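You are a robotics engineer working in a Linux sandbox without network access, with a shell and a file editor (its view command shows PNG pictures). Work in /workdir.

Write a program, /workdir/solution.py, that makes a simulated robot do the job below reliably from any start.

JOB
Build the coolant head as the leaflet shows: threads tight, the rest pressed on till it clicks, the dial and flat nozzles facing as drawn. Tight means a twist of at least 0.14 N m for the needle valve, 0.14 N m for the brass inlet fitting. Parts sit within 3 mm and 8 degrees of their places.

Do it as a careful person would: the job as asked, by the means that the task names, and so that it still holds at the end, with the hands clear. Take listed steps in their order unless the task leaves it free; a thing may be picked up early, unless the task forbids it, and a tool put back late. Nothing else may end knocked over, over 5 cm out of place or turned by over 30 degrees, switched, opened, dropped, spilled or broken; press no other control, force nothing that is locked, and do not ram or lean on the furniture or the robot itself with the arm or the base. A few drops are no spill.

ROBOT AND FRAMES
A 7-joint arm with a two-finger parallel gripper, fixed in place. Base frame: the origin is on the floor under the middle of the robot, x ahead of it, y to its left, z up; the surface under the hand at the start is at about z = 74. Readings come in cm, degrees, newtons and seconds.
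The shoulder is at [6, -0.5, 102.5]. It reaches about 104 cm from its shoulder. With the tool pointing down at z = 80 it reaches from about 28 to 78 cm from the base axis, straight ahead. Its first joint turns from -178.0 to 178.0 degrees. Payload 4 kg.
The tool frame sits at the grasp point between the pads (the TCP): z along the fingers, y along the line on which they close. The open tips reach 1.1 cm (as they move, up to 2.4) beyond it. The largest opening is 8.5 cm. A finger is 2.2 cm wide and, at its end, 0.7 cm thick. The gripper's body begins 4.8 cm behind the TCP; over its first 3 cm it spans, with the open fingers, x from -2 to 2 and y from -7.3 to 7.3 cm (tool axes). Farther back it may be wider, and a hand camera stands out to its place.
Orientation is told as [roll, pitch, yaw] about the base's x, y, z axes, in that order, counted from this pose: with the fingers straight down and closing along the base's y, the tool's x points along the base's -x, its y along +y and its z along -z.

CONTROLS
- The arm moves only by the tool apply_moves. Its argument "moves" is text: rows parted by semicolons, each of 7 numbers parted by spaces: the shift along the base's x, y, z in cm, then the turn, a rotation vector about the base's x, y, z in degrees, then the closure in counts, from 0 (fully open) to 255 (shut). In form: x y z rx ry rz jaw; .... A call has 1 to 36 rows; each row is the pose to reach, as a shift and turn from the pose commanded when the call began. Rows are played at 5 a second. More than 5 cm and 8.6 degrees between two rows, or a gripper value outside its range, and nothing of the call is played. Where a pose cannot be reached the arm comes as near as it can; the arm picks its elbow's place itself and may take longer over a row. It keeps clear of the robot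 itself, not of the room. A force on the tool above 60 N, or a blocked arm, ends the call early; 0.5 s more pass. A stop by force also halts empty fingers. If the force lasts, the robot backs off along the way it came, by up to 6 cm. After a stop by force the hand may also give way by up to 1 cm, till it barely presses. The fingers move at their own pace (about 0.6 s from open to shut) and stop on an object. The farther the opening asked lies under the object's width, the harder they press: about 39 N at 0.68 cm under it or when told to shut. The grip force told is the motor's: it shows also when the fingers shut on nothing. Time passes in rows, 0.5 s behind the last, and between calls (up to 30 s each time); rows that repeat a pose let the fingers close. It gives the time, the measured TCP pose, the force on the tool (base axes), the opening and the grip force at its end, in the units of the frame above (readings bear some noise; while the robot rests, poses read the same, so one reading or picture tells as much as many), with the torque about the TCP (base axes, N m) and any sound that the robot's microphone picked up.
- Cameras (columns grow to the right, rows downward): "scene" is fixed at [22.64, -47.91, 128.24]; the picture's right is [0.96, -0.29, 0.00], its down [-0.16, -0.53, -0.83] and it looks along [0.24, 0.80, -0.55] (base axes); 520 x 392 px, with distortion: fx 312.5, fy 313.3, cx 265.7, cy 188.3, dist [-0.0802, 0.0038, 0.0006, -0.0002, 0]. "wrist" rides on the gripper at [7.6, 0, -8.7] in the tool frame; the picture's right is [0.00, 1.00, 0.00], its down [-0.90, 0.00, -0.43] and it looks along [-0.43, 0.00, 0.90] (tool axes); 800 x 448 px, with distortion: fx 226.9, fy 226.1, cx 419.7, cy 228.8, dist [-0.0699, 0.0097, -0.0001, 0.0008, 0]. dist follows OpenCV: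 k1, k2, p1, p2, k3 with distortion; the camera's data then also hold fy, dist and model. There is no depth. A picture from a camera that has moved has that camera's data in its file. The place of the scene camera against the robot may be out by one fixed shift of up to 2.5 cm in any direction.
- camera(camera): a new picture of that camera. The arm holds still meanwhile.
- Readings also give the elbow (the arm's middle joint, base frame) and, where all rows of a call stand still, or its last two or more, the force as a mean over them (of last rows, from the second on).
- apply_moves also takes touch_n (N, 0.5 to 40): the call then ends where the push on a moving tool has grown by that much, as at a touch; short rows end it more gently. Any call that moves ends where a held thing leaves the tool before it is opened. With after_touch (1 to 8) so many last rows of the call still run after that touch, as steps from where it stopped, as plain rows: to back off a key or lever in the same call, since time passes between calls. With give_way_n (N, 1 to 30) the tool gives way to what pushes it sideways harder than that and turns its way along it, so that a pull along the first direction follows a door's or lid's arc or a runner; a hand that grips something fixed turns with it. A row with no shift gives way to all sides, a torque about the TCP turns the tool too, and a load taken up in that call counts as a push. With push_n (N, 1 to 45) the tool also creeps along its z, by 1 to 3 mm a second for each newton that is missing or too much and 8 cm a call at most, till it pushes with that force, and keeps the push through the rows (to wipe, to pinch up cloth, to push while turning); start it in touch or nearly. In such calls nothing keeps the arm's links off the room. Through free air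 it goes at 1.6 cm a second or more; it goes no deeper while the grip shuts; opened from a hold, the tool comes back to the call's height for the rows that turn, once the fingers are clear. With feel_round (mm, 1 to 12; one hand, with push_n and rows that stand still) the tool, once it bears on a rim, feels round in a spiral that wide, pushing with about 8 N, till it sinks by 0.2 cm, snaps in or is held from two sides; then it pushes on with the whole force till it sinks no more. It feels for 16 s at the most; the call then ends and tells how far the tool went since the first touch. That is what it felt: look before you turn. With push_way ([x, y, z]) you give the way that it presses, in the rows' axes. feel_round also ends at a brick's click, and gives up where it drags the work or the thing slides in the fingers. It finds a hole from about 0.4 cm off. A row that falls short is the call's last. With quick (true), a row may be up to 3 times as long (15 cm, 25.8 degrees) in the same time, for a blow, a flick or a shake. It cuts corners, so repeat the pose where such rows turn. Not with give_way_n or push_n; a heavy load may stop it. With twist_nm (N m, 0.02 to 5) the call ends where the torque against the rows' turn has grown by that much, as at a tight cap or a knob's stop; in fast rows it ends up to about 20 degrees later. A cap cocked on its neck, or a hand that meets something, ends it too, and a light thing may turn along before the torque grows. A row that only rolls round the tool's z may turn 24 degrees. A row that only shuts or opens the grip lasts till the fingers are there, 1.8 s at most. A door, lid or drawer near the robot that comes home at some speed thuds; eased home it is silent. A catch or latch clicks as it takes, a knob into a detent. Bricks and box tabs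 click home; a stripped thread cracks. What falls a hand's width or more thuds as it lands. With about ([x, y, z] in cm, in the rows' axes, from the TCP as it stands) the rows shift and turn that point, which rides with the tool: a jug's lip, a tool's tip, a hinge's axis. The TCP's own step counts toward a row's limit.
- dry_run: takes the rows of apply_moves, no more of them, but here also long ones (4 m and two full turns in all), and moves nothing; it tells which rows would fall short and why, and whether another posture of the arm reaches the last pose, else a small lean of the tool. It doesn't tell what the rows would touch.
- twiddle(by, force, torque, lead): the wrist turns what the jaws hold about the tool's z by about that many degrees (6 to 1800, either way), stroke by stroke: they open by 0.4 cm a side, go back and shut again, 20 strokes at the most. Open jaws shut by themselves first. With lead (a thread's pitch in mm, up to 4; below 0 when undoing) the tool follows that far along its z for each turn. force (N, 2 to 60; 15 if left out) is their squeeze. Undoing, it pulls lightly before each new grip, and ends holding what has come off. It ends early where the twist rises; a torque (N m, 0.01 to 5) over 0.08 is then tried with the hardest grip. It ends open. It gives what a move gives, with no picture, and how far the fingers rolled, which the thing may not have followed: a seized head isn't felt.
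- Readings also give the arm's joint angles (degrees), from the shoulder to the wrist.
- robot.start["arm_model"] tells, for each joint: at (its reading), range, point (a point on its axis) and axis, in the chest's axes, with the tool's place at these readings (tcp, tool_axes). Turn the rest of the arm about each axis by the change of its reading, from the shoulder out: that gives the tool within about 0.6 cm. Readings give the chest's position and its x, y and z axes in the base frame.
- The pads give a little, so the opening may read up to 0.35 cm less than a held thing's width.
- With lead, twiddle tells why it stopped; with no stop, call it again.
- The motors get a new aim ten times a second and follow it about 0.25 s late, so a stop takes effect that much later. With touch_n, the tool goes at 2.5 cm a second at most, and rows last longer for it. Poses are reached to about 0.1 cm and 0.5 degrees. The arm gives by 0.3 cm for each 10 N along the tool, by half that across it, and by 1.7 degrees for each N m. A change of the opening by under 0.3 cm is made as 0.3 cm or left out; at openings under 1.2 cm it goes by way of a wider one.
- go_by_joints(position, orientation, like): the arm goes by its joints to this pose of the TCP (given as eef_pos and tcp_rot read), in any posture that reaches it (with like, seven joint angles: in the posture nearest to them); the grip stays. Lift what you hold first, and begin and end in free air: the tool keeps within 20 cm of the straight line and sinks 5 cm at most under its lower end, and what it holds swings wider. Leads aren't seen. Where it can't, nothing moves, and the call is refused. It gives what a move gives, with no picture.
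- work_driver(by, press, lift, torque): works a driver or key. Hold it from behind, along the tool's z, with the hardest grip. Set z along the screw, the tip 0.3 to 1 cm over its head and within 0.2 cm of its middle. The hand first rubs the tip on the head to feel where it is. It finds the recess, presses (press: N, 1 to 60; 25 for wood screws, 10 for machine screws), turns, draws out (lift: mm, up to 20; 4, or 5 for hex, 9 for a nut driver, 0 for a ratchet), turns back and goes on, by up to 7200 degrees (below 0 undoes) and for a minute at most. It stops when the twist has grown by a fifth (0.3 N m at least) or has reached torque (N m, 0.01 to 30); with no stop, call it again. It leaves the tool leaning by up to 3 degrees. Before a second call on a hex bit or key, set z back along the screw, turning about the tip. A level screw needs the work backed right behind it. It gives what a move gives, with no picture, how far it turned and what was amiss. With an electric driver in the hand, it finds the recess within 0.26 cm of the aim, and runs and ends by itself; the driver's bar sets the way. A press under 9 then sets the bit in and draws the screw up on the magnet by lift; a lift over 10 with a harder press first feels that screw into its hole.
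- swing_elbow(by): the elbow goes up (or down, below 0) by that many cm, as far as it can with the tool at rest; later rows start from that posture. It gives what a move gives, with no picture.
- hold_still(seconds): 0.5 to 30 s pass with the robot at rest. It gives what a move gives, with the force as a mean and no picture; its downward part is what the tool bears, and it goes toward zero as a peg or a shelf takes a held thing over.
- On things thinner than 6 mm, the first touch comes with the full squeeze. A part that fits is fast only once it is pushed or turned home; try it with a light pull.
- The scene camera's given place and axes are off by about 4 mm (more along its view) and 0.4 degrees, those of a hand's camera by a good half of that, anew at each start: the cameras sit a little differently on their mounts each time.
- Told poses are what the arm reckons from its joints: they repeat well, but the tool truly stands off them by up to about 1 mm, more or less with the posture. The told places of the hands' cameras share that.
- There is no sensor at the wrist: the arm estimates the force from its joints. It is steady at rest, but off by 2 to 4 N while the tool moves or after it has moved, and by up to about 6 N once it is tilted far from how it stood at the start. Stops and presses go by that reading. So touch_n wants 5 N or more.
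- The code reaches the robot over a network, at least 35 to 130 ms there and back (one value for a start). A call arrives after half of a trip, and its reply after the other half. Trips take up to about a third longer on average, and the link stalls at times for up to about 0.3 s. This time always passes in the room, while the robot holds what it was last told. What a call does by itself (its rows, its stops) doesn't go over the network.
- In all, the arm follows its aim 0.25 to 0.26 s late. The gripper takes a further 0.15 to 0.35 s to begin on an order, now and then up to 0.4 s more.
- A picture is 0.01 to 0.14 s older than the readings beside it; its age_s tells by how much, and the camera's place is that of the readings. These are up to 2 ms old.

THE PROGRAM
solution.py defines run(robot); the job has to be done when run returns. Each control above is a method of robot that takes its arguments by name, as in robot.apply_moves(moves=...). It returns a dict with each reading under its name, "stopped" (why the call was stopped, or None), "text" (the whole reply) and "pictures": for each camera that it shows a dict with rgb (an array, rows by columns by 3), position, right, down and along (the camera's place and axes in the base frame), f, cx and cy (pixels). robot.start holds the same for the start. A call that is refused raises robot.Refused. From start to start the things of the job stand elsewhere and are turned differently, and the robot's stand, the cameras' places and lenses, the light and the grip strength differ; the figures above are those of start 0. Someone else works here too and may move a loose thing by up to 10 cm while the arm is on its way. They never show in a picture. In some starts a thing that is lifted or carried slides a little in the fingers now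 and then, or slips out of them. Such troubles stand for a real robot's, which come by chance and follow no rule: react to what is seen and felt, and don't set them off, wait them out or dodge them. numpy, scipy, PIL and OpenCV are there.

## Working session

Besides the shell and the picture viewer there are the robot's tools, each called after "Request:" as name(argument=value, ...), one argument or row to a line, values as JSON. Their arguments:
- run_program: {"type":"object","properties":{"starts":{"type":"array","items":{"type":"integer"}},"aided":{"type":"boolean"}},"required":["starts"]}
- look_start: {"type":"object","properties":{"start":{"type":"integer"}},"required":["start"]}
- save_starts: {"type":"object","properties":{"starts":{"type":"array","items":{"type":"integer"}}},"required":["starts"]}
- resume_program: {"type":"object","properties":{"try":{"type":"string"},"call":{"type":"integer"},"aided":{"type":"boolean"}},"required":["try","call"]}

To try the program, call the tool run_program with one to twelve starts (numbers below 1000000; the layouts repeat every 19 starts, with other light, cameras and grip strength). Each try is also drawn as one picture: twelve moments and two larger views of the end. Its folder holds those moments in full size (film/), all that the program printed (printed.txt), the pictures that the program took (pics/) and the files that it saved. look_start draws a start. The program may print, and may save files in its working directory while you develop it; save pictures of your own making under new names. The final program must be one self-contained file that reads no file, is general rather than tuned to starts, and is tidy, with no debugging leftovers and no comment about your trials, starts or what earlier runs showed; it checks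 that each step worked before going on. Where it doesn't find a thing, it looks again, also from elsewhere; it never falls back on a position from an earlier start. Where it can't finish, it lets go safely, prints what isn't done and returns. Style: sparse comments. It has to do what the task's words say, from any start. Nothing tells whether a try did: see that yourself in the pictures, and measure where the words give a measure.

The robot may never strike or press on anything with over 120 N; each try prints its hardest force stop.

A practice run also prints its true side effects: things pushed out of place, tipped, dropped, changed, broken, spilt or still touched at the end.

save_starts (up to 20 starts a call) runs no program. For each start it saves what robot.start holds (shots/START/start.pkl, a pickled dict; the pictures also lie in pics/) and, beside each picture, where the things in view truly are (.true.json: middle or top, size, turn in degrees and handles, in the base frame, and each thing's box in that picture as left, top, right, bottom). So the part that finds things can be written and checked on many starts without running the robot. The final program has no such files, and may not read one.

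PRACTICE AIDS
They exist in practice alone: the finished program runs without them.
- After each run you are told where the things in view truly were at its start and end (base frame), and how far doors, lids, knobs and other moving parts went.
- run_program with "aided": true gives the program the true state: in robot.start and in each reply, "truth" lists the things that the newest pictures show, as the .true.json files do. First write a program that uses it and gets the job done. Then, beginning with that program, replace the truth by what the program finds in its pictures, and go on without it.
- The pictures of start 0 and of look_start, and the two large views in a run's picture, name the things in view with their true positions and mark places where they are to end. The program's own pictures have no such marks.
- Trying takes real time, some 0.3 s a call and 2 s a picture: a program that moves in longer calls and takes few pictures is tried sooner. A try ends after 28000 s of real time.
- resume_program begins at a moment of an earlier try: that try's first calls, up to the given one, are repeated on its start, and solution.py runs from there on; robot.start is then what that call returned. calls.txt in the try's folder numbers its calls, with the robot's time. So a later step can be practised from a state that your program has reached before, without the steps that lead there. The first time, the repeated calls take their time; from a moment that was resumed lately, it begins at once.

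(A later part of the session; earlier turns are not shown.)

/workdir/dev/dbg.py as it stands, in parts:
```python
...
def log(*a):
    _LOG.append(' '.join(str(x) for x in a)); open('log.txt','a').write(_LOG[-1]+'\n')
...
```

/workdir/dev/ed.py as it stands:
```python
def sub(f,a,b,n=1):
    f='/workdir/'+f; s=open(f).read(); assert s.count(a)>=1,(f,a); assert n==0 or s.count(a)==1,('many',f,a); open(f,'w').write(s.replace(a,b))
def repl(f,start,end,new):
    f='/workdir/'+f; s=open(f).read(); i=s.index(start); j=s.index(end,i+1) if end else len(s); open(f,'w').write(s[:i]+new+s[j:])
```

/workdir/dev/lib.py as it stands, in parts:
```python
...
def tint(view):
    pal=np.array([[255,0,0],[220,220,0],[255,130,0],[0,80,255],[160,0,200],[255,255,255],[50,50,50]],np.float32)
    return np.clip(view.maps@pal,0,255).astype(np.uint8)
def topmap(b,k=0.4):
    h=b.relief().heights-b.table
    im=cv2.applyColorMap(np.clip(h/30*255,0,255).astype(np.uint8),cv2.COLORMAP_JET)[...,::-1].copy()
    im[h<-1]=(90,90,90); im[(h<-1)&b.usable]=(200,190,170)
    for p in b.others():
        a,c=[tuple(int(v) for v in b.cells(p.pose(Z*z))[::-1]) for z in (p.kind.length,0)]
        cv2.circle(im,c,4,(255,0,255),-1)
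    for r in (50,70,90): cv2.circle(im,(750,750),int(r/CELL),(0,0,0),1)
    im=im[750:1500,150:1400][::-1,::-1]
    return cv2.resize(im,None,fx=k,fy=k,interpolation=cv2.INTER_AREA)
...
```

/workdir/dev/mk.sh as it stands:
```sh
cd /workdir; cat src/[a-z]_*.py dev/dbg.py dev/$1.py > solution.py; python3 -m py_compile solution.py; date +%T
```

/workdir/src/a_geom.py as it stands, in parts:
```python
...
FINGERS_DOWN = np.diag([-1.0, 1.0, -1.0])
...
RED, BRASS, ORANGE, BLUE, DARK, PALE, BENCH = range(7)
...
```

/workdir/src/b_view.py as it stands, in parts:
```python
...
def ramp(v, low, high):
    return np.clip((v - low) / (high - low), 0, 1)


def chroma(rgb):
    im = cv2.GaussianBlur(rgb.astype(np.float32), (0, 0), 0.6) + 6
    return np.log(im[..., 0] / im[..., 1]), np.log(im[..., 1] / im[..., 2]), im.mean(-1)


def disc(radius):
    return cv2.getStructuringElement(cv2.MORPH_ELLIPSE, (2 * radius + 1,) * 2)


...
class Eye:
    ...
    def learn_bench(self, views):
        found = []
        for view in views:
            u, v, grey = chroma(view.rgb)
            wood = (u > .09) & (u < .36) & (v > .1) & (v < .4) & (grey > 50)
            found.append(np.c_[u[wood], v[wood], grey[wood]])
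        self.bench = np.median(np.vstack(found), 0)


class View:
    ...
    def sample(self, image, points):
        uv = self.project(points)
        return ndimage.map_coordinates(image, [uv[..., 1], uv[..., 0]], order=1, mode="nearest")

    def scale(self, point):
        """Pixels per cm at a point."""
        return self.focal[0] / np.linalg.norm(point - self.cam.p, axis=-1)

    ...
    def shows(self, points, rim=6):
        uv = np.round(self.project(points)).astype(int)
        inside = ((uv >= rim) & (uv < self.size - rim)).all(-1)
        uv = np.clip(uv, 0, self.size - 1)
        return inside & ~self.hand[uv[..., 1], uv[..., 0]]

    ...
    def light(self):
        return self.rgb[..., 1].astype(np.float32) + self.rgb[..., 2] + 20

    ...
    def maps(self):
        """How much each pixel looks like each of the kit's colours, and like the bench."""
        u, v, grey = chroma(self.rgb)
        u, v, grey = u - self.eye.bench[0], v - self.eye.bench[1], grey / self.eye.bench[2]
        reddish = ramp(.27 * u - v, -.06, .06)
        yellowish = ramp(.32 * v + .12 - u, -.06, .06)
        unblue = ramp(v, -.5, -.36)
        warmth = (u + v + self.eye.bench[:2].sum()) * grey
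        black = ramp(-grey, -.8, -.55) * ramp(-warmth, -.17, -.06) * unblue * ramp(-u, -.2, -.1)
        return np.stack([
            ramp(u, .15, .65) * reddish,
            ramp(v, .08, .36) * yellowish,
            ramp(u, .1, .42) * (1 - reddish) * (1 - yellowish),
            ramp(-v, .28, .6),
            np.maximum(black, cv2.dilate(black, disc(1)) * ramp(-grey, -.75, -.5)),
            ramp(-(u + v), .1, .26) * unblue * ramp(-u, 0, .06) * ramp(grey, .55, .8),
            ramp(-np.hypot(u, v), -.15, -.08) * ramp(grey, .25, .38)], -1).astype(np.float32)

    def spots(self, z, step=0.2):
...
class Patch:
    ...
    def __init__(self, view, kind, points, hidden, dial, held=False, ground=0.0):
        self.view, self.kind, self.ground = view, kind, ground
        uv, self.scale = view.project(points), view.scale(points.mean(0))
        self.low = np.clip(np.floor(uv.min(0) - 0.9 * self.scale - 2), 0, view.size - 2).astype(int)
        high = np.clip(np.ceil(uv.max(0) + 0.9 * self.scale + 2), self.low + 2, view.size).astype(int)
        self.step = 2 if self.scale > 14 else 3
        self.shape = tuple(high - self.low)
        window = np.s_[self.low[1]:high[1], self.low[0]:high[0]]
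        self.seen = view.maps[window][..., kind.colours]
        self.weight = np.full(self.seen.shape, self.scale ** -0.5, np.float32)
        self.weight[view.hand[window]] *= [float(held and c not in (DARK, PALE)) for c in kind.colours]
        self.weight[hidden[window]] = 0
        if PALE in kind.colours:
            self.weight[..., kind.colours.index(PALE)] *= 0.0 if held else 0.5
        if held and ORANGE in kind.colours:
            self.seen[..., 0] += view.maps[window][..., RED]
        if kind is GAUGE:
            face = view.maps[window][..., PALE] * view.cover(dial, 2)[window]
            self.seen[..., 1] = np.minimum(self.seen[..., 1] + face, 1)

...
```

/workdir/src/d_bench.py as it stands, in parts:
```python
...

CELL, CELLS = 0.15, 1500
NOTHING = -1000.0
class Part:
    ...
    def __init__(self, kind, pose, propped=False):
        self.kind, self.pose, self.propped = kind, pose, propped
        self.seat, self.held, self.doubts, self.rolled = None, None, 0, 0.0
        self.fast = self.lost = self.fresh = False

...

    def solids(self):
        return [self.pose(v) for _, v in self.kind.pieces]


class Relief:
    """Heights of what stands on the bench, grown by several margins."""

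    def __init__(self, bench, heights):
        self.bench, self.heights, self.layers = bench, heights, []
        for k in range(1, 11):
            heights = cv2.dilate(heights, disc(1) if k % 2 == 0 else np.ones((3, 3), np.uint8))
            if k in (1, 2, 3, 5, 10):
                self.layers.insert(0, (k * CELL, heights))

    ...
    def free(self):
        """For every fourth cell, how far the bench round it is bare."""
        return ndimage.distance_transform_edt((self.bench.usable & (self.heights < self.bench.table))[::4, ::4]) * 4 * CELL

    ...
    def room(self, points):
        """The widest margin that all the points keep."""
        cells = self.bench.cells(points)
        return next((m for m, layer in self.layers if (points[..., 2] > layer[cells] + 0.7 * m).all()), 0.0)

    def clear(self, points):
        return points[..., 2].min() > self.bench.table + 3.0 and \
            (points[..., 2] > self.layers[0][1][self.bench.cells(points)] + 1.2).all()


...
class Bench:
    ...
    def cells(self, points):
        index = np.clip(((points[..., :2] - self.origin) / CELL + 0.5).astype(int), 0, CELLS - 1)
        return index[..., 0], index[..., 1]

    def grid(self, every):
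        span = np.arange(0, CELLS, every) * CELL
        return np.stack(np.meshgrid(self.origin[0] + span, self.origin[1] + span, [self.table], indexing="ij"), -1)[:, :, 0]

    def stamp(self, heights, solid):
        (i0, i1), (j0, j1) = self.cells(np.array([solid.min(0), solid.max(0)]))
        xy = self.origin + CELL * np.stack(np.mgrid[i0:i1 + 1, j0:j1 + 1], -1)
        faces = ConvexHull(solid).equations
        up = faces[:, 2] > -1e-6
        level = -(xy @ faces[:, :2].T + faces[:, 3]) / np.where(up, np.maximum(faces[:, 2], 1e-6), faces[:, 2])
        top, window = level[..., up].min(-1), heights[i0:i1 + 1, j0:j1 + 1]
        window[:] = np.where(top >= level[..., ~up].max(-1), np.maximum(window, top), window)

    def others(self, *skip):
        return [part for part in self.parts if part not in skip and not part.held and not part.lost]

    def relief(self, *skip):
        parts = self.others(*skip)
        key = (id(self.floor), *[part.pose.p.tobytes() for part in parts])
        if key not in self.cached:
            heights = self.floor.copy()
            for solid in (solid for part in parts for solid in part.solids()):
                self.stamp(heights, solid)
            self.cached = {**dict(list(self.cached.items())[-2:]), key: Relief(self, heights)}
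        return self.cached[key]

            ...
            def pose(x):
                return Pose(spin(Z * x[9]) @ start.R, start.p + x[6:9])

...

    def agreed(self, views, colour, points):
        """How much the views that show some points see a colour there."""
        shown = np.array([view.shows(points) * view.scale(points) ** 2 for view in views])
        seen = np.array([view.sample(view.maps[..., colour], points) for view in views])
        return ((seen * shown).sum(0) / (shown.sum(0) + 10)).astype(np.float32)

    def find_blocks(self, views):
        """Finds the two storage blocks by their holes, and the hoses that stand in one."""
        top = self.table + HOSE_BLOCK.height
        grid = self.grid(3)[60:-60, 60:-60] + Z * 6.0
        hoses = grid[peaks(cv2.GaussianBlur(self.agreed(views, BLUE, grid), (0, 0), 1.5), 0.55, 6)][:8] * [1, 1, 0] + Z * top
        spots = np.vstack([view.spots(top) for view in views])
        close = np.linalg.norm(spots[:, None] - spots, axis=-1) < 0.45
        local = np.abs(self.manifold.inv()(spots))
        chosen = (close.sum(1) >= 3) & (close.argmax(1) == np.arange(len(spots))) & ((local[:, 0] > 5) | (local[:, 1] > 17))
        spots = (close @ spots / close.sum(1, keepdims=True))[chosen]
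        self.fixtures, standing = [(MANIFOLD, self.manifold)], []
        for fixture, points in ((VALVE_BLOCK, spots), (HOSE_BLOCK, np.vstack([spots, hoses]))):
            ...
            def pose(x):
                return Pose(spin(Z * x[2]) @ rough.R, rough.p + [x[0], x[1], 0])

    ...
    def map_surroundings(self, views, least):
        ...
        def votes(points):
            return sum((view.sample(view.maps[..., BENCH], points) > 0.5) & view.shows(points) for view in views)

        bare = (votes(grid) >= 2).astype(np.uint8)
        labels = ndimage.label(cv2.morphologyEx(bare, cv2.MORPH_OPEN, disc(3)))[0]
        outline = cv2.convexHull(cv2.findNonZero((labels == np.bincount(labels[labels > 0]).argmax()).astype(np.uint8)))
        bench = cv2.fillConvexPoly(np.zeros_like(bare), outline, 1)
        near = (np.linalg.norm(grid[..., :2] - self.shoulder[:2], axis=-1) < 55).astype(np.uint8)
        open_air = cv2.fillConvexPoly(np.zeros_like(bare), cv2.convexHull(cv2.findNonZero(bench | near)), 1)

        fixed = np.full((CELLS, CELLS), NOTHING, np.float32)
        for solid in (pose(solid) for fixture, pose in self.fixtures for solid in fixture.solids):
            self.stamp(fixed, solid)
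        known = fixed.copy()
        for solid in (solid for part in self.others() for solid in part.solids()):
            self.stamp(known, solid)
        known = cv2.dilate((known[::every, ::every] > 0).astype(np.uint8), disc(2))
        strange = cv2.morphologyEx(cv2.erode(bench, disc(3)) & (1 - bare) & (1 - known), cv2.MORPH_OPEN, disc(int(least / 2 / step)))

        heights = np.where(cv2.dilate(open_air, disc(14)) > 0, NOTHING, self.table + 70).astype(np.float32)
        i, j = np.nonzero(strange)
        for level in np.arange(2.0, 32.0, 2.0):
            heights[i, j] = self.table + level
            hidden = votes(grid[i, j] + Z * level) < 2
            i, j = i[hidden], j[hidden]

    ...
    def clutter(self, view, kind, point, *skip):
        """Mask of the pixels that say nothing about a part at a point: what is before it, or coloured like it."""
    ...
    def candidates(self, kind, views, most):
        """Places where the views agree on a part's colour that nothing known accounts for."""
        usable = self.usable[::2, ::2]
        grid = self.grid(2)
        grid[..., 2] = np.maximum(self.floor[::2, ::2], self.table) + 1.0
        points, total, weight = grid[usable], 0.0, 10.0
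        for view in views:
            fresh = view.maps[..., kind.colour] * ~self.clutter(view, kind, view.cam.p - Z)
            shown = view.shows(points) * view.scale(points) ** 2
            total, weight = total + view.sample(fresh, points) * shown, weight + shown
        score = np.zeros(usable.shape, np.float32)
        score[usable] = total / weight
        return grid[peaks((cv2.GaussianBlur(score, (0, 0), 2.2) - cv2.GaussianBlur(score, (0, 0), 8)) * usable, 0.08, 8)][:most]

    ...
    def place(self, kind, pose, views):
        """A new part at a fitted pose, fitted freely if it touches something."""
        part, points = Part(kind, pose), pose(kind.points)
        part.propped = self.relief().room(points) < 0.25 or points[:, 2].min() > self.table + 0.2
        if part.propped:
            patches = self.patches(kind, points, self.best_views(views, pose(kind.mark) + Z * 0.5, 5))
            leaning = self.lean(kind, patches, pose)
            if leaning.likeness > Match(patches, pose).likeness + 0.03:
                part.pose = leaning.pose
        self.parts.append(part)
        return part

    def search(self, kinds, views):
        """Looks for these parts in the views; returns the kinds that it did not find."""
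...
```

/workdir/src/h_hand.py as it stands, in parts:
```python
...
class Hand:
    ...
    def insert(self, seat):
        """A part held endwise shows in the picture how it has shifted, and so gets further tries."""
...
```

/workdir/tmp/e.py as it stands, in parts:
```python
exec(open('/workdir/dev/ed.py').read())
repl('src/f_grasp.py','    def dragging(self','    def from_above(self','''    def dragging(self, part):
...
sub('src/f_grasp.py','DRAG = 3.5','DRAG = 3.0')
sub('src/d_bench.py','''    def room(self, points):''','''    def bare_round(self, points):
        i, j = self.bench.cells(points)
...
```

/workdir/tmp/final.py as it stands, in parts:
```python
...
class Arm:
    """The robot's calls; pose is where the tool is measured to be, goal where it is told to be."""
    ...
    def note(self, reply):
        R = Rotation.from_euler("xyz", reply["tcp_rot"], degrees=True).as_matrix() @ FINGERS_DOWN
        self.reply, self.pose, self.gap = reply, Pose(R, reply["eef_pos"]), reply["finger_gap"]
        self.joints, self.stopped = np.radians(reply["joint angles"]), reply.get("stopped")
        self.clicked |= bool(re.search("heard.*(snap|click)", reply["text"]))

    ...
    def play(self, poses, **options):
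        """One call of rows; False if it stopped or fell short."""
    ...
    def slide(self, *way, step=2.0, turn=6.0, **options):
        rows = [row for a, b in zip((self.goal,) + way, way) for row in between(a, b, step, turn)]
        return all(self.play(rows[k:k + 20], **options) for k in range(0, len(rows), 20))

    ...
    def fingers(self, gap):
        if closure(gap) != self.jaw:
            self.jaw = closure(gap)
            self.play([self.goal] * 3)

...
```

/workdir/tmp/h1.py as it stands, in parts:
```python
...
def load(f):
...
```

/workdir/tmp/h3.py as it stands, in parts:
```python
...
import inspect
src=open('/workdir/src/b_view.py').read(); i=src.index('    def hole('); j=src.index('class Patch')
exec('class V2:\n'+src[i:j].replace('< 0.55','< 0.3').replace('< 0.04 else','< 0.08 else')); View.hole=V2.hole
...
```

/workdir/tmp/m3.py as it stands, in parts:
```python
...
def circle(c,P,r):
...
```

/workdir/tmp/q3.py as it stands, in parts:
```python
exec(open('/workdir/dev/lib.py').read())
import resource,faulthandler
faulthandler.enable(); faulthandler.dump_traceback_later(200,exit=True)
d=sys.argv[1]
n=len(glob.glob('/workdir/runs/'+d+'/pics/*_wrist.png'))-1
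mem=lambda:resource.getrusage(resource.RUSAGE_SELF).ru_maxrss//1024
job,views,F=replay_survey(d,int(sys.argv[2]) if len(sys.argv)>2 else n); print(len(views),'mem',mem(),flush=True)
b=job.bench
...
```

```bash
cd /workdir; python3 - <<'E'
exec(open('/workdir/dev/ed.py').read())
sub('src/b_view.py','''        """How much each pixel looks like each of the kit's colours, and like the bench."""''','''        """How much each pixel looks like each of the kit's colours, and like the bench, from 0 to 255."""''')
sub('src/b_view.py','''        return np.stack([
            ramp(u, .15, .65) * reddish,''','''        return np.uint8(0.5 + 255 * np.stack([
            ramp(u, .15, .65) * reddish,''')
sub('src/b_view.py','''ramp(grey, .25, .38)], -1).astype(np.float32)
''','''ramp(grey, .25, .38)], -1))

    def colour(self, which, window=np.s_[:, :]):
        return self.maps[window][..., which] / np.float32(255)
''')
sub('src/b_view.py','self.seen = view.maps[window][..., kind.colours]','self.seen = view.colour(kind.colours, window)')
sub('src/b_view.py','view.maps[window][..., RED]','view.colour(RED, window)')
sub('src/b_view.py','view.maps[window][..., PALE]','view.colour(PALE, window)')
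sub('src/b_view.py','self.rgb[..., 1].astype(np.float32) + self.rgb[..., 2] + 20','self.rgb[..., 1].astype(np.uint16) + self.rgb[..., 2] + 20')
sub('src/b_view.py','[uv[..., 1], uv[..., 0]], order=1,','[uv[..., 1], uv[..., 0]], np.float32, order=1,')
sub('src/d_bench.py','''        shown = np.array([view.shows(points) * view.scale(points) ** 2 for view in views])
        seen = np.array([view.sample(view.maps[..., colour], points) for view in views])
        return ((seen * shown).sum(0) / (shown.sum(0) + 10)).astype(np.float32)
''','''        total, weight = 0.0, 10.0
        for view in views:
            seen = view.colour(colour) * ~(self.clutter(view, unlike, view.cam.p - Z) if unlike else np.False_)
            shown = view.shows(points) * view.scale(points) ** 2
            total, weight = total + view.sample(seen, points) * shown, weight + shown
        return np.float32(total / weight)
''')
sub('src/d_bench.py','''    def agreed(self, views, colour, points):
        """How much the views that show some points see a colour there."""''','''    def agreed(self, views, colour, points, sought=None):
        """How much the views that show some points see a colour there, leaving out what is known if a kind is sought."""''')
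sub('src/d_bench.py','''            seen = view.colour(colour) * ~(self.clutter(view, unlike, view.cam.p - Z) if unlike else np.False_)
''','''            seen = view.colour(colour) * (~self.clutter(view, sought, view.cam.p - Z) if sought else 1)
''')
sub('src/d_bench.py','view.sample(view.maps[..., BENCH], points)','view.sample(view.colour(BENCH), points)')
sub('src/d_bench.py','''        points, total, weight = grid[usable], 0.0, 10.0
        for view in views:
            fresh = view.maps[..., kind.colour] * ~self.clutter(view, kind, view.cam.p - Z)
            shown = view.shows(points) * view.scale(points) ** 2
            total, weight = total + view.sample(fresh, points) * shown, weight + shown
        score = np.zeros(usable.shape, np.float32)
        score[usable] = total / weight
''','''        score = np.zeros(usable.shape, np.float32)
        score[usable] = self.agreed(views, kind.colour, grid[usable], kind)
''')
sub('src/d_bench.py','''        self.bench, self.heights, self.layers = bench, heights, []
''','''        self.bench, self.bare, self.layers = bench, (bench.usable & (heights < bench.table))[::4, ::4].copy(), []
''')
sub('src/d_bench.py','self.layers.insert(0, (k * CELL, heights))','self.layers.insert(0, (k * CELL, np.float16(heights - bench.table)))')
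sub('src/d_bench.py','ndimage.distance_transform_edt((self.bench.usable & (self.heights < self.bench.table))[::4, ::4]) * 4 * CELL','ndimage.distance_transform_edt(self.bare) * 4 * CELL')
sub('src/d_bench.py','''        cells = self.bench.cells(points)
        return next((m for m, layer in self.layers if (points[..., 2] > layer[cells] + 0.7 * m).all()), 0.0)

    def clear(self, points):
        return points[..., 2].min() > self.bench.table + 3.0 and \\
            (points[..., 2] > self.layers[0][1][self.bench.cells(points)] + 1.2).all()
''','''        cells, height = self.bench.cells(points), points[..., 2] - self.bench.table
        return next((margin for margin, layer in self.layers if (height - layer[cells] > 0.7 * margin).all()), 0.0)

    def clear(self, points):
        height = points[..., 2] - self.bench.table
        return height.min() > 3.0 and (height - self.layers[0][1][self.bench.cells(points)] > 1.2).all()
''')
sub('src/d_bench.py','''            heights = self.floor.copy()
            for solid in (solid for part in parts for solid in part.solids()):
                self.stamp(heights, solid)
            self.cached = {**dict(list(self.cached.items())[-2:]), key: Relief(self, heights)}
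''','''            heights, self.cached = self.floor.copy(), dict(list(self.cached.items())[-2:])
            for solid in (solid for part in parts for solid in part.solids()):
                self.stamp(heights, solid)
            self.cached[key] = Relief(self, heights)
''')
sub('src/d_bench.py','key = (id(self.floor), *[part.pose.p.tobytes() for part in parts])','key = (self.table, *[part.pose.p.tobytes() for part in parts])')
sub('dev/lib.py','h=b.relief().heights-b.table','h=b.relief().layers[-1][1].astype(float)')
sub('dev/lib.py','view.maps@pal','view.maps/255@pal')
E
grep -n "\.heights\|\.layers" src/*.py dev/j1.py | cut -c1-120; python3 tmp/q3.py 040_start78 2>&1 | tail -40
```

```text
src/d_bench.py:40:        self.bench, self.bare, self.layers = bench, (bench.usable & (heights < bench.table))[::4, ::4]
src/d_bench.py:44:                self.layers.insert(0, (k * CELL, np.float16(heights - bench.table)))
src/d_bench.py:58:        return next((margin for margin, layer in self.layers if (height - layer[cells] > 0.7 * margin)
src/d_bench.py:62:        return height.min() > 3.0 and (height - self.layers[0][1][self.bench.cells(points)] > 1.2).all
14 mem 225
find_blocks 1.5 s mem 226
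map_surroundings 0.6 s mem 227
search 16.2 s mem 328
map_surroundings 0.6 s mem 328
[]
medium hose [ 63.58 -29.89  81.15]
long hose [ 64.75 -20.36  82.6 ]
short hose [ 65.34 -15.6   79.7 ]
stub hose [ 71.84 -22.37  75.08]
needle valve [73.81 14.77 75.2 ]
needle valve [69.04 39.69 75.2 ]
needle valve [52.35 39.76 75.2 ]
needle valve [61.07 19.04 75.35]
pressure gauge [ 74.8  -32.58  75.15]
inlet fitting [69.25 33.5  75.35]
stopper [69.78  4.32 75.05]
flat nozzle [64.6  -0.06 74.88]
round nozzle [ 41.91 -15.09  74.95]
needle nozzle [ 52.45 -43.02  74.79]
fan nozzle [ 42.23 -36.29  74.88]
```

```bash
cd /workdir; python3 - <<'E'
exec(open('/workdir/dev/ed.py').read())
sub('src/b_view.py','''            u, v, grey = chroma(view.rgb)
            wood''','''            u, v, grey = (image[::3, ::3] for image in chroma(view.rgb))
            wood''')
E
python3 tmp/q3.py 040_start78 2>&1 | head -6; grep -n "fan nozzle" -A7 runs/040_start80/log.txt | grep -E "^[0-9]+.(>|!!|  =)" | cut -c1-150 | tail -22
```

```text
14 mem 156
find_blocks 1.6 s mem 226
map_surroundings 0.6 s mem 226
search 17.9 s mem 328
map_surroundings 0.7 s mem 328
[]
61-> take needle valve  G(r0.0 c1.2 t15 w2.6 o5.0 sq1) cpu 40
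67-  = refit 0 needle valve like 0.96 sight 0.99 mid [48.7  21.28 75.07] moved [-0.03  0.    0.  ] turn 0.1 
786:> take fan nozzle  G(r0.3 c1.9 t45 w2.1 o4.5 sq1) cpu 73
793:  = refit 43 fan nozzle like 0.98 sight 1.00 mid [ 43.97 -32.36  74.74] moved [-0.03  0.08  0.  ] turn 0.1 
799-> insert  cpu 73
806:  = inhand 44 fan nozzle like 0.74 -> 0.75 (0.82) lat 0.14 ax -0.02 turn 1.4
811-  = push 20  lat -0.01 rad -0.01 dz -0.10   Fz 20.0 sunk -0.18
813-  = push 20 feel lat 0.51 rad -0.01 dz -0.54  held Fz 3.8 sunk 0.35
817:!! insert the fan nozzle did not go into its seat
818-> back_off cpu 74
820-> lay_down cpu 74
830:> take fan nozzle  G(r0.0 c1.8 t57 w2.1 o4.5 sq1) cpu 74
834:  = refit 45 fan nozzle like 0.98 sight 1.00 mid [ 49.05 -22.99  74.74] moved [ 0.09 -0.02  0.  ] turn 1.3 
840-> insert  cpu 75
848:  = inhand 46 fan nozzle like 0.76 -> 0.79 (0.86) lat 0.06 ax 0.24 turn 0.8
853-  = push 20  lat -0.01 rad 0.01 dz -0.44   Fz 19.7 sunk 0.77
855-  = push 20 feel lat 0.05 rad -0.01 dz 0.00   Fz 9.9 sunk 0.78
861:> square_up fan nozzle cpu 75
867:  = refit 47 fan nozzle like 0.68 sight 0.99 mid [58.84 -2.96 92.23] moved [-0.04  0.15  0.  ] turn 13.1 
875:> square_up fan nozzle cpu 75
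879:  = refit 48 fan nozzle like 0.91 sight 0.44 mid [58.94 -2.92 92.23] moved [0.06 0.19 0.  ] turn 0.6 
```

```bash
cd /workdir; python3 - <<'E'
exec(open('/workdir/dev/ed.py').read())
repl('src/d_bench.py','    def stamp(self','    def others(','''    def stamped(self, heights, solids):
        """A copy of a map of heights with convex solids set on it."""
        heights = heights.copy()
        for solid in solids:
            (i0, i1), (j0, j1) = self.cells(np.array([solid.min(0), solid.max(0)]))
            xy = self.origin + CELL * np.stack(np.mgrid[i0:i1 + 1, j0:j1 + 1], -1)
            faces = ConvexHull(solid).equations
            up = faces[:, 2] > -1e-6
            level = -(xy @ faces[:, :2].T + faces[:, 3]) / np.where(up, np.maximum(faces[:, 2], 1e-6), faces[:, 2])
            top, window = level[..., up].min(-1), heights[i0:i1 + 1, j0:j1 + 1]
            window[:] = np.where(top >= level[..., ~up].max(-1), np.maximum(window, top), window)
        return heights

''')
sub('src/d_bench.py','''            heights, self.cached = self.floor.copy(), dict(list(self.cached.items())[-2:])
            for solid in (solid for part in parts for solid in part.solids()):
                self.stamp(heights, solid)
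            self.cached[key] = Relief(self, heights)
''','''            self.cached = dict(list(self.cached.items())[-2:])
            self.cached[key] = Relief(self, parts)
''')
sub('src/d_bench.py','''    def __init__(self, bench, heights):
''','''    def __init__(self, bench, parts):
        heights = bench.stamped(bench.floor, solids_of(parts))
''')
sub('src/d_bench.py','''    def solids(self):
        return [self.pose(v) for _, v in self.kind.pieces]

''','''
def solids_of(parts):
    return [part.pose(v) for part in parts for _, v in part.kind.pieces]

''')
repl('src/d_bench.py','        fixed = np.full((CELLS','        strange = ','''        fixtures = [pose(solid) for fixture, pose in self.fixtures for solid in fixture.solids]
        fixed = self.stamped(np.full_like(self.floor, NOTHING), fixtures)
        known = cv2.dilate(np.uint8(self.stamped(fixed, solids_of(self.others()))[::every, ::every] > 0), disc(2))
''')
sub('src/d_bench.py','part.propped = self.relief().room(points)','part.propped = Relief(self, self.others()).room(points)')
sub('src/d_bench.py','CELL, CELLS = 0.15, 1500','CELL, CELLS = 0.15, 1400')
sub('src/d_bench.py','self.grid(3)[60:-60, 60:-60]','self.grid(3)[45:-45, 45:-45]')
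sub('dev/lib.py','cv2.circle(im,(750,750)','cv2.circle(im,(700,700)')
sub('dev/lib.py','im[750:1500,150:1400]','im[700:1400,100:1350]')
E
grep -n "solids()" src/*.py dev/j1.py; python3 tmp/q3.py 040_start78 2>&1 | head -30;  python3 tmp/q3.py 040_start73 14 2>&1 | head -12
```

```text
14 mem 157
find_blocks 1.5 s mem 219
map_surroundings 0.5 s mem 219
search 16.6 s mem 241
map_surroundings 0.6 s mem 241
[]
medium hose [ 63.58 -29.89  81.15]
long hose [ 64.75 -20.36  82.6 ]
short hose [ 65.34 -15.6   79.7 ]
stub hose [ 71.84 -22.37  75.08]
needle valve [73.81 14.77 75.2 ]
needle valve [69.04 39.69 75.2 ]
needle valve [52.35 39.76 75.2 ]
needle valve [61.07 19.04 75.35]
pressure gauge [ 74.8  -32.59  75.15]
inlet fitting [69.25 33.51 75.35]
stopper [69.78  4.32 75.05]
flat nozzle [64.6  -0.06 74.88]
round nozzle [ 41.91 -15.09  74.95]
needle nozzle [ 52.45 -43.02  74.79]
fan nozzle [ 42.23 -36.3   74.88]
14 mem 155
find_blocks 1.5 s mem 223
map_surroundings 0.5 s mem 223
search 19.1 s mem 244
map_surroundings 0.5 s mem 244
[]
medium hose [ 33.87 -60.89  81.1 ]
long hose [ 40.69 -54.13  82.55]
short hose [ 44.09 -50.75  79.65]
stub hose [ 21.9  -66.13  75.03]
needle valve [ 67.26 -24.19  75.15]
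needle valve [ 52.89 -18.44  75.15]
```

```bash
cd /workdir; grep -n "take round nozzle" -A40 runs/040_start79/log.txt | grep -A12 "inhand" | cut -c1-230 | tail -14; grep -n "square_up flat" runs/040_start79/log.txt; tail -3 runs/040_start79/calls.txt
```

```text
699-  = inhand 38 round nozzle like 0.89 -> 0.93 (0.93) lat 0.17 ax 0.08 turn 1.3
700-   #561 apply 4r [-0 -0.06 -1.9 -1.35 0 -0.13 255] {'touch_n': 8} t 1573.3 p 62.15 12.66 87.25 q 55 46 46 129 6 -35 140 F 0.1 -1.1 0.4 gap 1.99
701-   #562 apply 1r [0 0.02 -0.21 0 0 0 255]  t 1574.1 p 62.16 12.63 87.02 q 55 46 46 129 6 -35 140 F -0.1 -1.7 -0.1 gap 1.99
702-   #563 apply 7r [0 0 -1.3 0 0 0 255] {'touch_n': 6} t 1576.0 p 62.22 12.74 86.36 q 55 48 46 129 5 -37 140 F 1.1 0.6 1.1 gap 1.99 stopped in row 6: the force on the tool changed by as much as was asked; the commanded pose now 
703-   #564 apply 12r [0 0 0 0 0 0 255] {'push_n': 20, 'push_way': [0, 0, -1]} t 1579.0 p 62.24 12.72 85.79 q 55 50 46 130 4 -40 139 F -1.7 -1.2 16.3 gap 1.99
704-  = push 20  lat -0.01 rad 0.02 dz -0.57   Fz 15.9 sunk 0.82
705-   #565 apply 12r [0 0 0 0 0 0 255] {'push_n': 20, 'push_way': [0, 0, -1], 'feel_round': 5} t 1595.8 p 62.23 12.7 85.67 q 55 50 46 130 5 -39 137 F 2.0 -0.4 9.3 gap 1.99 the tool went since the first touch: [0.0, -0.02, -0.07] 
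706-  = push 20 feel lat -0.02 rad -0.01 dz -0.12 CLICK  Fz 7.8 sunk 0.95
707-  = letgo end [ 0.09  0.03 -0.95]
708-   #566 apply 3r [0 0 0 0 0 0 157]  t 1597.8 p 62.23 12.71 85.66 q 55 50 46 130 6 -39 137 F 1.5 -0.9 -0.1 gap 3.25
709-   #567 apply 4r [0 0 4.5 0 0 0 157]  t 1599.2 p 61.92 11.79 89.52 q 57 42 49 129 9 -31 139 F 1.7 0.1 0.3 gap 3.25
710-> take flat nozzle  G(r0.0 c1.7 t57 w2.1 o4.5 sq1) cpu 71
711-   #568 apply 1r [-0.31 -0.91 1.35 -0.69 0.9 -0.98 157]  t 1600.6 p 61.57 10.94 90.85 q 58 40 51 129 10 -27 139 F 0.9 0.0 1.5 gap 3.25
742:> square_up flat nozzle cpu 72
837:> square_up flat nozzle cpu 75
686 1819.6 s go_by_joints
687 1822.4 s go_by_joints
688 1822.5 s camera
```

```bash
cd /workdir; sed -n 684,698p runs/040_start79/log.txt | cut -c1-200; sed -n 709,714p runs/040_start79/log.txt; python3 -c "
import pickle;s=pickle.load(open('shots/3/start.pkl','rb'));print(s['arm_model']['range'])"; cat > tmp/q6.py <<'E'
import glob,re,numpy as np
n=0
for f in sorted(glob.glob('runs/0[34]*_start*/log.txt')):
    prev=None; step=''
    for l in open(f):
        if l.startswith('> take'): step=l[2:22]
        m=re.match(r'\s+#(\d+) (\w+) (.*?) t [\d.]+ p (\S+) (\S+) (\S+) q (.*?) F',l)
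        if not m: continue
        p=np.array(m.groups()[3:6],float)
        a=re.match(r'(\d+)r \[(.*?)\] *$',m[3])
        if a and prev is not None:
            d=np.array(a[2].split(),float)[:3]; e=p-prev-d
            n+=1
            if np.hypot(*e[:2])>0.4 and 'left the' not in l: print(f[5:16],m[1],step,d,e.round(2),m[7],l.split('gap')[1][:60].strip())
        prev=p
print(n)
E
python3 tmp/q6.py | tail -32
```

```text
   #548 camera
  = refit 37 round nozzle like 0.99 sight 0.99 mid [ 52.4  -19.95  74.93] moved [ 0.07 -0.3   0.  ] turn 2.1 
   #549 apply 3r [0 0 0 0 0 0 123]  t 1550.8 p 52.41 -19.56 81.08 q -70 57 -30 99 -39 43 131 F 0.4 -0.2 1.5 gap 4.44
   #550 apply 1r [0.07 -0.3 0 -0 -0 -2.07 123]  t 1551.6 p 52.43 -19.88 81.07 q -71 57 -31 101 -41 41 131 F 0.0 1.5 -0.8 gap 4.44
   #551 apply 9r [0 0 -4.5 0 0 0 123] {'touch_n': 8} t 1554.1 p 52.5 -19.9 76.54 q -71 63 -31 100 -40 37 135 F 3.1 -0.4 1.1 gap 4.44
   #552 apply 3r [0 0 0 0 0 0 255]  t 1555.9 p 52.47 -19.86 76.58 q -71 63 -31 100 -40 37 135 F 2.8 -1.0 1.6 gap 2.03
   #553 apply 4r [0 0 4.5 0 0 0 255]  t 1557.3 p 52.48 -19.85 81.15 q -70 57 -30 101 -42 41 132 F 0.0 0.6 -0.3 gap 2.03
> insert  cpu 71
   #554 apply 5r [0.01 0.02 7.03 0.12 -0.03 -0.15 255]  t 1559.1 p 52.47 -19.87 88.16 q -71 48 -30 100 -41 48 124 F 0.5 0.4 2.5 gap 2.03
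   #555 go_by dq 1 t 1561.4 p 52.07 -13.69 80.69 q -36 40 -8 104 -27 37 131 F 1.9 -1.8 0.6 gap 2.03
   #556 go_by dq 1 t 1563.8 p 56.19 -10.09 84.88 q 1 32 16 108 -15 26 138 F 0.2 -1.7 0.5 gap 2.03
   #557 go_by dq 3 t 1566.2 p 61.75 -0.82 96.14 q 36 24 38 112 0 15 143 F 0.9 -1.4 0.3 gap 1.99
   #558 go_by dq 6 t 1568.7 p 62.17 12.7 108.15 q 73 16 62 116 15 3 148 F 1.2 -0.8 1.3 gap 1.99
   #559 apply 11r [0 -0.01 -19.01 -0 0.01 -0.01 255]  t 1571.6 p 62.17 12.65 89.15 q 55 42 46 129 7 -33 141 F 3.0 0.0 2.3 gap 1.99
   #560 camera
   #567 apply 4r [0 0 4.5 0 0 0 157]  t 1599.2 p 61.92 11.79 89.52 q 57 42 49 129 9 -31 139 F 1.7 0.1 0.3 gap 3.25
> take flat nozzle  G(r0.0 c1.7 t57 w2.1 o4.5 sq1) cpu 71
   #568 apply 1r [-0.31 -0.91 1.35 -0.69 0.9 -0.98 157]  t 1600.6 p 61.57 10.94 90.85 q 58 40 51 129 10 -27 139 F 0.9 0.0 1.5 gap 3.25
   #569 apply 3r [0 0 0 0 0 0 30]  t 1602.4 p 61.63 10.94 90.85 q 58 40 51 129 10 -27 139 F 0.7 -0.2 1.1 gap 7.56
   #570 go_by dq 1 t 1605.2 p 67.06 12.72 96.84 q 53 40 36 123 -32 -39 103 F 2.0 -1.5 0.2 gap 7.56
   #571 go_by dq 0 t 1608.2 p 64.52 6.97 97.61 q 47 39 20 117 -74 -51 68 F 1.8 -0.1 2.0 gap 7.56
[[-175.0, 175.0], [-126.0, 126.0], [-175.0, 175.0], [2.0, 145.0], [-175.0, 175.0], [-117.0, 117.0], [-175.0, 175.0]]
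031_start61 521 take short hose  G(r [0.  0.  4.5] [-0.52  0.34 -1.91] 5 32 -4 102 0 31 9 3.31
031_start62 246 take inlet fitting   [0.  0.  4.5] [ 0.07 -0.66 -0.57] 14 34 6 125 -121 33 -30 3.8
031_start62 476 take short hose  G(r [0.  0.  4.5] [-0.81  0.37 -2.11] 12 32 -3 102 3 31 1 3.33
031_start62 500 take medium hose  G( [0.  0.  4.5] [-0.91  0.92 -2.2 ] 7 32 -2 103 0 30 7 3.36 heard: pop
031_start63 511 take needle nozzle   [0.  0.  4.5] [ 0.17 -0.45 -2.24] 68 49 8 95 74 42 44 3.36
032_start58 49 take_stock  cpu 6
 [0.  0.  4.5] [ 0.15 -0.42 -0.49] 24 51 4 69 -3 60 -80 0.0
032_start58 140 take_stock  cpu 6
 [0.  0.  4.5] [-0.38 -0.23 -0.44] 43 34 -3 111 3 35 -18 0.0
032_start58 185 take_stock  cpu 6
 [0.  0.  4.5] [-0.44  0.02 -0.7 ] 45 73 -5 28 -10 65 47 0.0
035_start58 161 take_stock  cpu 6
 [0.  0.  4.5] [-0.43  0.01 -0.6 ] 2 54 -20 68 19 62 137 1.28
037_start60 62 take needle valve  G [0.  0.  4.5] [-0.47 -0.35 -0.54] 41 34 30 118 -96 14 -93 3.84
037_start61 63 take needle valve  G [0.  0.  4.5] [ 0.02 -0.42 -0.45] -21 47 -2 123 -94 58 -12 3.76
037_start61 424 take short hose  G(r [0.  0.  4.5] [-0.97  0.25 -2.03] 4 31 -5 104 1 30 10 3.31
037_start64 121 take needle valve  G [0.  0.  4.5] [ 0.1  -1.15 -0.49] -2 31 3 128 -105 30 -32 3.84
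037_start64 574 take medium hose  G( [0.  0.  4.5] [-0.78  0.52 -2.17] 8 40 -2 83 2 56 7 3.39
037_start64 575 take long hose  G(r0 [-0.79  0.37  4.82] [0.08 0.44 0.27] 8 37 -2 80 1 65 7 3.33 heard: pop
037_start66 329 take pressure gauge  [0.  0.  4.5] [-0.44 -0.4  -0.53] -3 60 7 57 28 84 56 5.34
038_start67 487 take medium hose  G( [0.  0.  4.5] [ 0.07 -0.85 -1.84] 29 37 8 83 -5 61 -110 3.28
038_start68 477 take round nozzle  G [0.  0.  4.5] [-0.09 -0.62 -1.83] 2 29 -21 128 134 25 36 3.32
038_start70 330 take pressure gauge  [0.  0.  4.5] [-0.41 -0.49 -0.43] 38 45 1 127 94 60 9 5.36
038_start71 382 take short hose  G(r [0.  0.  4.5] [-0.93 -0.13 -1.87] 2 26 -6 113 0 26 10 3.2
040_start73 65 take needle valve  G [0.  0.  4.5] [-0.37 -0.47 -0.55] -36 31 -18 120 97 13 79 3.73
040_start73 465 take short hose  G(r [0.  0.  4.5] [-0.23  0.87 -2.13] -32 34 -1 97 0 34 2 3.24
040_start73 535 take needle nozzle   [0.  0.  4.5] [-0.43 -0.32 -1.89] -5 39 5 116 101 32 37 3.32
040_start76 298 take pressure gauge  [0.  0.  4.5] [-0.66 -0.51 -0.57] -28 60 -6 80 -50 80 -38 5.36
040_start79 138 take needle valve  G [0.  0.  4.5] [ 0.55  0.34 -0.34] -27 50 -5 113 -89 57 -19 3.71
040_start79 504 take long hose  G(r0 [0.  0.  4.5] [-0.73  0.1  -3.02] 2 41 0 71 1 68 -2 3.33
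040_start79 567 take round nozzle  G [0.  0.  4.5] [-0.31 -0.92 -0.64] 57 42 49 129 9 -31 139 3.25
8490
```

```bash
cd /workdir; grep -E "^   #(49[7-9]|50[0-2]) " runs/031_start62/log.txt | cut -c1-250; echo; grep -E "^   #(50[0-6]) " runs/040_start79/log.txt | cut -c1-250; echo;  grep -E "^   #(48[4-9]) " runs/038_start67/log.txt | cut -c1-250; echo;  grep -E "^   #(47[4-9]) " runs/038_start68/log.txt | cut -c1-250; grep -l "pop" runs/*/log.txt
```

```text
   #497 apply 12r [0 0 0 0 0 0 255] {'push_n': 30, 'push_way': [0, 0, -1], 'feel_round': 5} t 1419.2 p 58.34 7.76 86.74 q 8 32 0 102 1 31 6 F -1.0 -1.5 6.7 gap 1.99 the tool went since the first touch: [-0.81, 0.48, -0.06]
   #498 apply 12r [0 0 0 0 0 0 255] {'push_n': 42, 'push_way': [0, 0, -1]} t 1422.2 p 59.07 7.61 83.75 q 8 35 -1 104 1 24 7 F 0.7 -12.3 27.7 gap 1.96 heard: snap
   #499 apply 3r [0 0 0 0 0 0 155]  t 1424.7 p 58.97 7.41 83.74 q 6 34 -2 105 0 23 8 F -0.6 -1.5 -0.8 gap 3.33
   #500 apply 4r [0 0 4.5 0 0 0 155]  t 1426.0 p 58.06 8.33 86.04 q 7 32 -2 103 0 30 7 F 2.3 -2.5 -3.8 gap 3.36 heard: pop
   #501 apply 4r [-1.01 0.72 4.79 0.99 1.83 0.41 155]  t 1429.9 p 57.06 9.34 90.95 q 6 28 -4 99 -1 40 8 F 0.4 -0.1 -1.8 gap 3.33
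   #502 apply 3r [0 0 0 0 0 0 30]  t 1431.4 p 57.07 9.31 90.95 q 6 28 -4 99 -1 40 8 F 0.6 0.3 -2.3 gap 7.52

   #500 apply 12r [0 0 0 0 0 0 255] {'push_n': 30, 'push_way': [0, 0, -1]} t 1444.7 p 64.38 1.69 90.0 q 1 44 -1 69 0 67 -1 F -6.6 2.1 26.9 gap 1.96
   #501 apply 12r [0 0 0 0 0 0 255] {'push_n': 30, 'push_way': [0, 0, -1], 'feel_round': 5} t 1460.1 p 63.25 1.89 90.0 q 2 42 0 72 1 65 -2 F -1.1 1.2 8.6 gap 1.93 the tool went since the first touch: [-1.13, 0.2, 0.0]
   #502 apply 12r [0 0 0 0 0 0 255] {'push_n': 42, 'push_way': [0, 0, -1]} t 1463.1 p 63.61 1.91 89.79 q 2 42 0 73 1 63 -2 F -1.8 -0.5 35.5 gap 1.93 heard: snap
   #503 apply 3r [0 0 0 0 0 0 157]  t 1465.7 p 63.6 1.89 89.79 q 2 42 0 74 1 63 -2 F -0.1 0.5 -0.2 gap 3.29
   #504 apply 4r [0 0 4.5 0 0 0 157]  t 1467.1 p 62.87 1.99 91.27 q 2 41 0 71 1 68 -2 F 0.2 -0.5 0.7 gap 3.33
   #505 apply 4r [-0.74 0.08 3.98 -0.12 2.1 -0 157]  t 1468.9 p 62.17 2.08 95.19 q 2 40 0 66 0 76 -2 F 0.7 2.3 0.4 gap 3.29
   #506 apply 3r [0 0 0 0 0 0 30]  t 1470.5 p 62.18 2.08 95.19 q 2 40 0 66 0 76 -2 F 0.7 2.2 0.6 gap 7.56

   #484 apply 12r [0 0 0 0 0 0 255] {'push_n': 10, 'push_way': [0, 0, -1], 'feel_round': 5} t 1406.6 p 53.85 21.93 87.31 q 28 38 7 85 -6 57 -110 F -1.8 0.9 6.0 gap 1.91 the tool went since the first touch: [0.01, -0.33, -0.05]
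   #485 apply 12r [0 0 0 0 0 0 255] {'push_n': 30, 'push_way': [0, 0, -1]} t 1409.6 p 53.81 22.16 87.19 q 29 39 7 85 -6 57 -110 F -7.8 4.3 26.7 gap 1.91 heard: snap
   #486 apply 3r [0 0 0 0 0 0 157]  t 1412.1 p 53.79 22.33 87.17 q 29 39 8 85 -6 57 -110 F -0.8 0.9 -2.3 gap 3.28
   #487 apply 4r [0 0 4.5 0 0 0 157]  t 1413.5 p 53.86 21.48 89.83 q 29 37 8 83 -5 61 -110 F 0.5 -0.6 -1.5 gap 3.28
   #488 apply 2r [0.05 -0.68 2.14 -0.7 0.1 -0.3 157]  t 1415.5 p 53.85 20.85 91.96 q 29 35 9 82 -5 64 -110 F 0.5 0.2 -1.6 gap 3.28
   #489 apply 3r [0 0 0 0 0 0 30]  t 1417.3 p 53.86 20.88 91.93 q 29 35 9 82 -5 64 -110 F 1.1 0.6 -2.9 gap 7.49

   #474 apply 12r [0 0 0 0 0 0 255] {'push_n': 20, 'push_way': [0, 0, -1], 'feel_round': 5} t 1331.5 p 57.54 12.56 86.06 q 1 34 -24 128 139 31 31 F -1.7 0.9 9.8 gap 2.0 the tool went since the first touch: [0.0, -0.11, -0.03]
   #475 apply 12r [0 0 0 0 0 0 255] {'push_n': 32, 'push_way': [0, 0, -1]} t 1334.4 p 57.57 12.58 85.65 q 1 36 -24 129 141 34 29 F -9.7 6.5 28.8 gap 2.0 heard: snap
   #476 apply 3r [0 0 0 0 0 0 156]  t 1336.8 p 57.55 12.59 85.65 q 1 35 -24 129 140 34 30 F -2.3 1.1 2.7 gap 3.32
   #477 apply 4r [0 0 4.5 0 0 0 156]  t 1338.2 p 57.46 11.97 88.32 q 2 29 -21 128 134 25 36 F -1.5 1.2 1.3 gap 3.32
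   #478 apply 4r [-0.11 -0.61 5.17 -0.04 1.8 -0.3 156]  t 1340.5 p 57.4 11.33 93.51 q 16 19 -2 124 108 9 60 F -2.5 0.5 2.2 gap 3.32
   #479 apply 3r [0 0 0 0 0 0 30]  t 1342.1 p 57.39 11.35 93.55 q 16 19 -2 124 108 9 60 F -2.3 0.1 2.1 gap 7.57
runs/031_start62/log.txt
runs/037_start64/log.txt
```

```bash
cd /workdir; cat > tmp/q7.py <<'E'
import glob,re,numpy as np,collections
S=collections.defaultdict(list)
for f in sorted(glob.glob('runs/0[34]*_start*/log.txt')):
    C=[]
    for l in open(f):
        m=re.match(r'\s+#(\d+) (\w+) (.*?) t ([\d.]+) p (\S+) (\S+) (\S+) q (.*?) F (\S+) (\S+) (\S+)',l)
        if m: C.append((m[1],m[3],np.array(m.groups()[4:7],float),l,float(m[4]),np.array(m.groups()[8:11],float)))
    for k in range(3,len(C)):
        if C[k][1].startswith('4r [0 0 4.5') and C[k-1][1].startswith('3r [0 0 0') and 'push_n' in C[k-2][1]:
            d=lambda c:re.search(r"push_n': (\d+)",c[1])[1]+'f'*('feel' in c[1])+'s'*('stopped' in c[3]) if 'push_n' in c[1] else '-'
            e=C[k][2]-C[k-1][2]-[0,0,4.5]; o=C[k-1][2]-C[k-2][2]
            S[d(C[k-3])+' '+d(C[k-2])].append((np.hypot(*e[:2]),e[2],np.hypot(*o[:2]),o[2],C[k-1][4]-C[k-2][4]))
for k,v in sorted(S.items()):
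    v=np.array(v); print('%-10s n %3d  rise lat %.2f max %.2f  dz %.2f [%.2f %.2f] | open lat %.2f dz %.2f dt %.1f'%(k,len(v),v[:,0].mean(),v[:,0].max(),v[:,1].mean(),v[:,1].min(),v[:,1].max(),v[:,2].mean(),v[:,3].mean(),v[:,4].mean()))
E
python3 tmp/q7.py
```

```text
- 10f      n  18  rise lat 0.55 max 1.15  dz -0.46 [-0.57 -0.31] | open lat 0.02 dz 0.01 dt 2.1
- 10fs     n  81  rise lat 0.05 max 0.09  dz -0.00 [-0.06 0.07] | open lat 0.00 dz -0.01 dt 1.6
- 20       n  91  rise lat 0.12 max 0.34  dz -1.09 [-1.45 -0.67] | open lat 0.03 dz -0.01 dt 2.2
- 30       n 127  rise lat 0.12 max 0.28  dz -1.67 [-2.09 -1.10] | open lat 0.06 dz -0.01 dt 2.3
10f 30     n   8  rise lat 0.83 max 1.00  dz -2.01 [-2.40 -1.77] | open lat 0.12 dz -0.01 dt 2.3
10fs 30    n  27  rise lat 0.15 max 0.29  dz -1.74 [-2.15 -1.39] | open lat 0.18 dz -0.01 dt 2.6
20 20f     n   1  rise lat 0.97 max 0.97  dz -0.64 [-0.64 -0.64] | open lat 0.01 dz -0.01 dt 2.0
20 20fs    n   7  rise lat 0.04 max 0.05  dz -0.00 [-0.07 0.06] | open lat 0.00 dz -0.00 dt 1.6
20f 32     n   4  rise lat 0.46 max 0.63  dz -1.94 [-2.24 -1.78] | open lat 0.01 dz 0.01 dt 2.4
20fs 32    n   3  rise lat 0.06 max 0.13  dz -1.51 [-1.62 -1.45] | open lat 0.04 dz -0.01 dt 2.4
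30f 42     n   3  rise lat 0.99 max 1.29  dz -2.46 [-3.02 -2.17] | open lat 0.13 dz -0.01 dt 2.5
6 6        n  11  rise lat 0.19 max 0.34  dz -0.27 [-0.44 0.00] | open lat 0.03 dz -0.01 dt 2.0
6 6s       n   1  rise lat 0.02 max 0.02  dz 0.06 [0.06 0.06] | open lat 0.01 dz 0.01 dt 1.4
6s 6       n   1  rise lat 0.12 max 0.12  dz -0.09 [-0.09 -0.09] | open lat 0.03 dz 0.02 dt 2.0
```

```bash
cd /workdir; cat > dev/e61.py <<'E'
def run(robot):
    arm=Arm(robot); arm.jaw=255
    def show(tag,full=False):
        r=arm.reply; print(tag,r['eef_pos'],r['tcp_rot'],r['contact_force'],r['t'],np.round(r['joint angles']))
        if full: print('    ',[l for l in r['text'].split('\n') if not l.startswith(_KNOWN)],[k for k in r if k not in('text',)])
    show('start')
    arm.play([arm.goal]*12,push_n=30,push_way=[0,0,-1]); show('push',1)
    arm.play([arm.goal]*12,push_n=30,push_way=[0,0,-1],feel_round=5); show('feel',1)
    def resync():
        angles=Rotation.from_matrix(arm.pose.R@FINGERS_DOWN).as_euler('xyz',degrees=True)
        arm.note(robot.go_by_joints(position=arm.pose.p.tolist(),orientation=angles.tolist(),like=np.degrees(arm.joints).tolist())); arm.goal=arm.pose
    resync(); show('sync',1)
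    arm.play([arm.goal]*12,push_n=42,push_way=[0,0,-1]); show('push',1)
    resync(); show('sync')
    arm.fingers(3.3); show('open')
    for k in range(3): arm.slide(arm.goal+Z*1.5); show('rise')
E
cat dev/j1.py dev/e61.py > dev/xp.py; sh dev/mk.sh xp;  grep -E "^   #(49[6-9]) " runs/040_start79/log.txt | cut -c1-200
```

```text
00:29:33
   #496 apply 4r [0.05 0.02 -1.9 -0.21 0 -0.12 255] {'touch_n': 8} t 1421.2 p 63.72 1.98 92.24 q 1 42 0 68 0 70 -2 F 0.5 -2.1 0.6 gap 1.96
   #497 apply 1r [0.05 -0.13 -0.18 0 0 0 255]  t 1422.0 p 63.77 1.83 92.05 q 2 42 0 68 0 70 -2 F -0.4 -0.7 -0.8 gap 1.96
   #498 apply 10r [0 0 -2 0 0 0 255] {'touch_n': 6} t 1423.7 p 63.8 1.89 91.5 q 2 42 0 68 0 70 -2 F 1.1 1.9 0.8 gap 1.96 stopped in row 5: the force on the tool changed by as much as was asked; the co
   #499 apply 12r [0 0 0 0 0 0 255] {'push_n': 10, 'push_way': [0, 0, -1], 'feel_round': 5} t 1441.7 p 64.27 1.79 90.07 q 1 44 -1 69 0 68 -2 F 0.2 0.3 7.4 gap 1.96 the tool went since the first touch:
```

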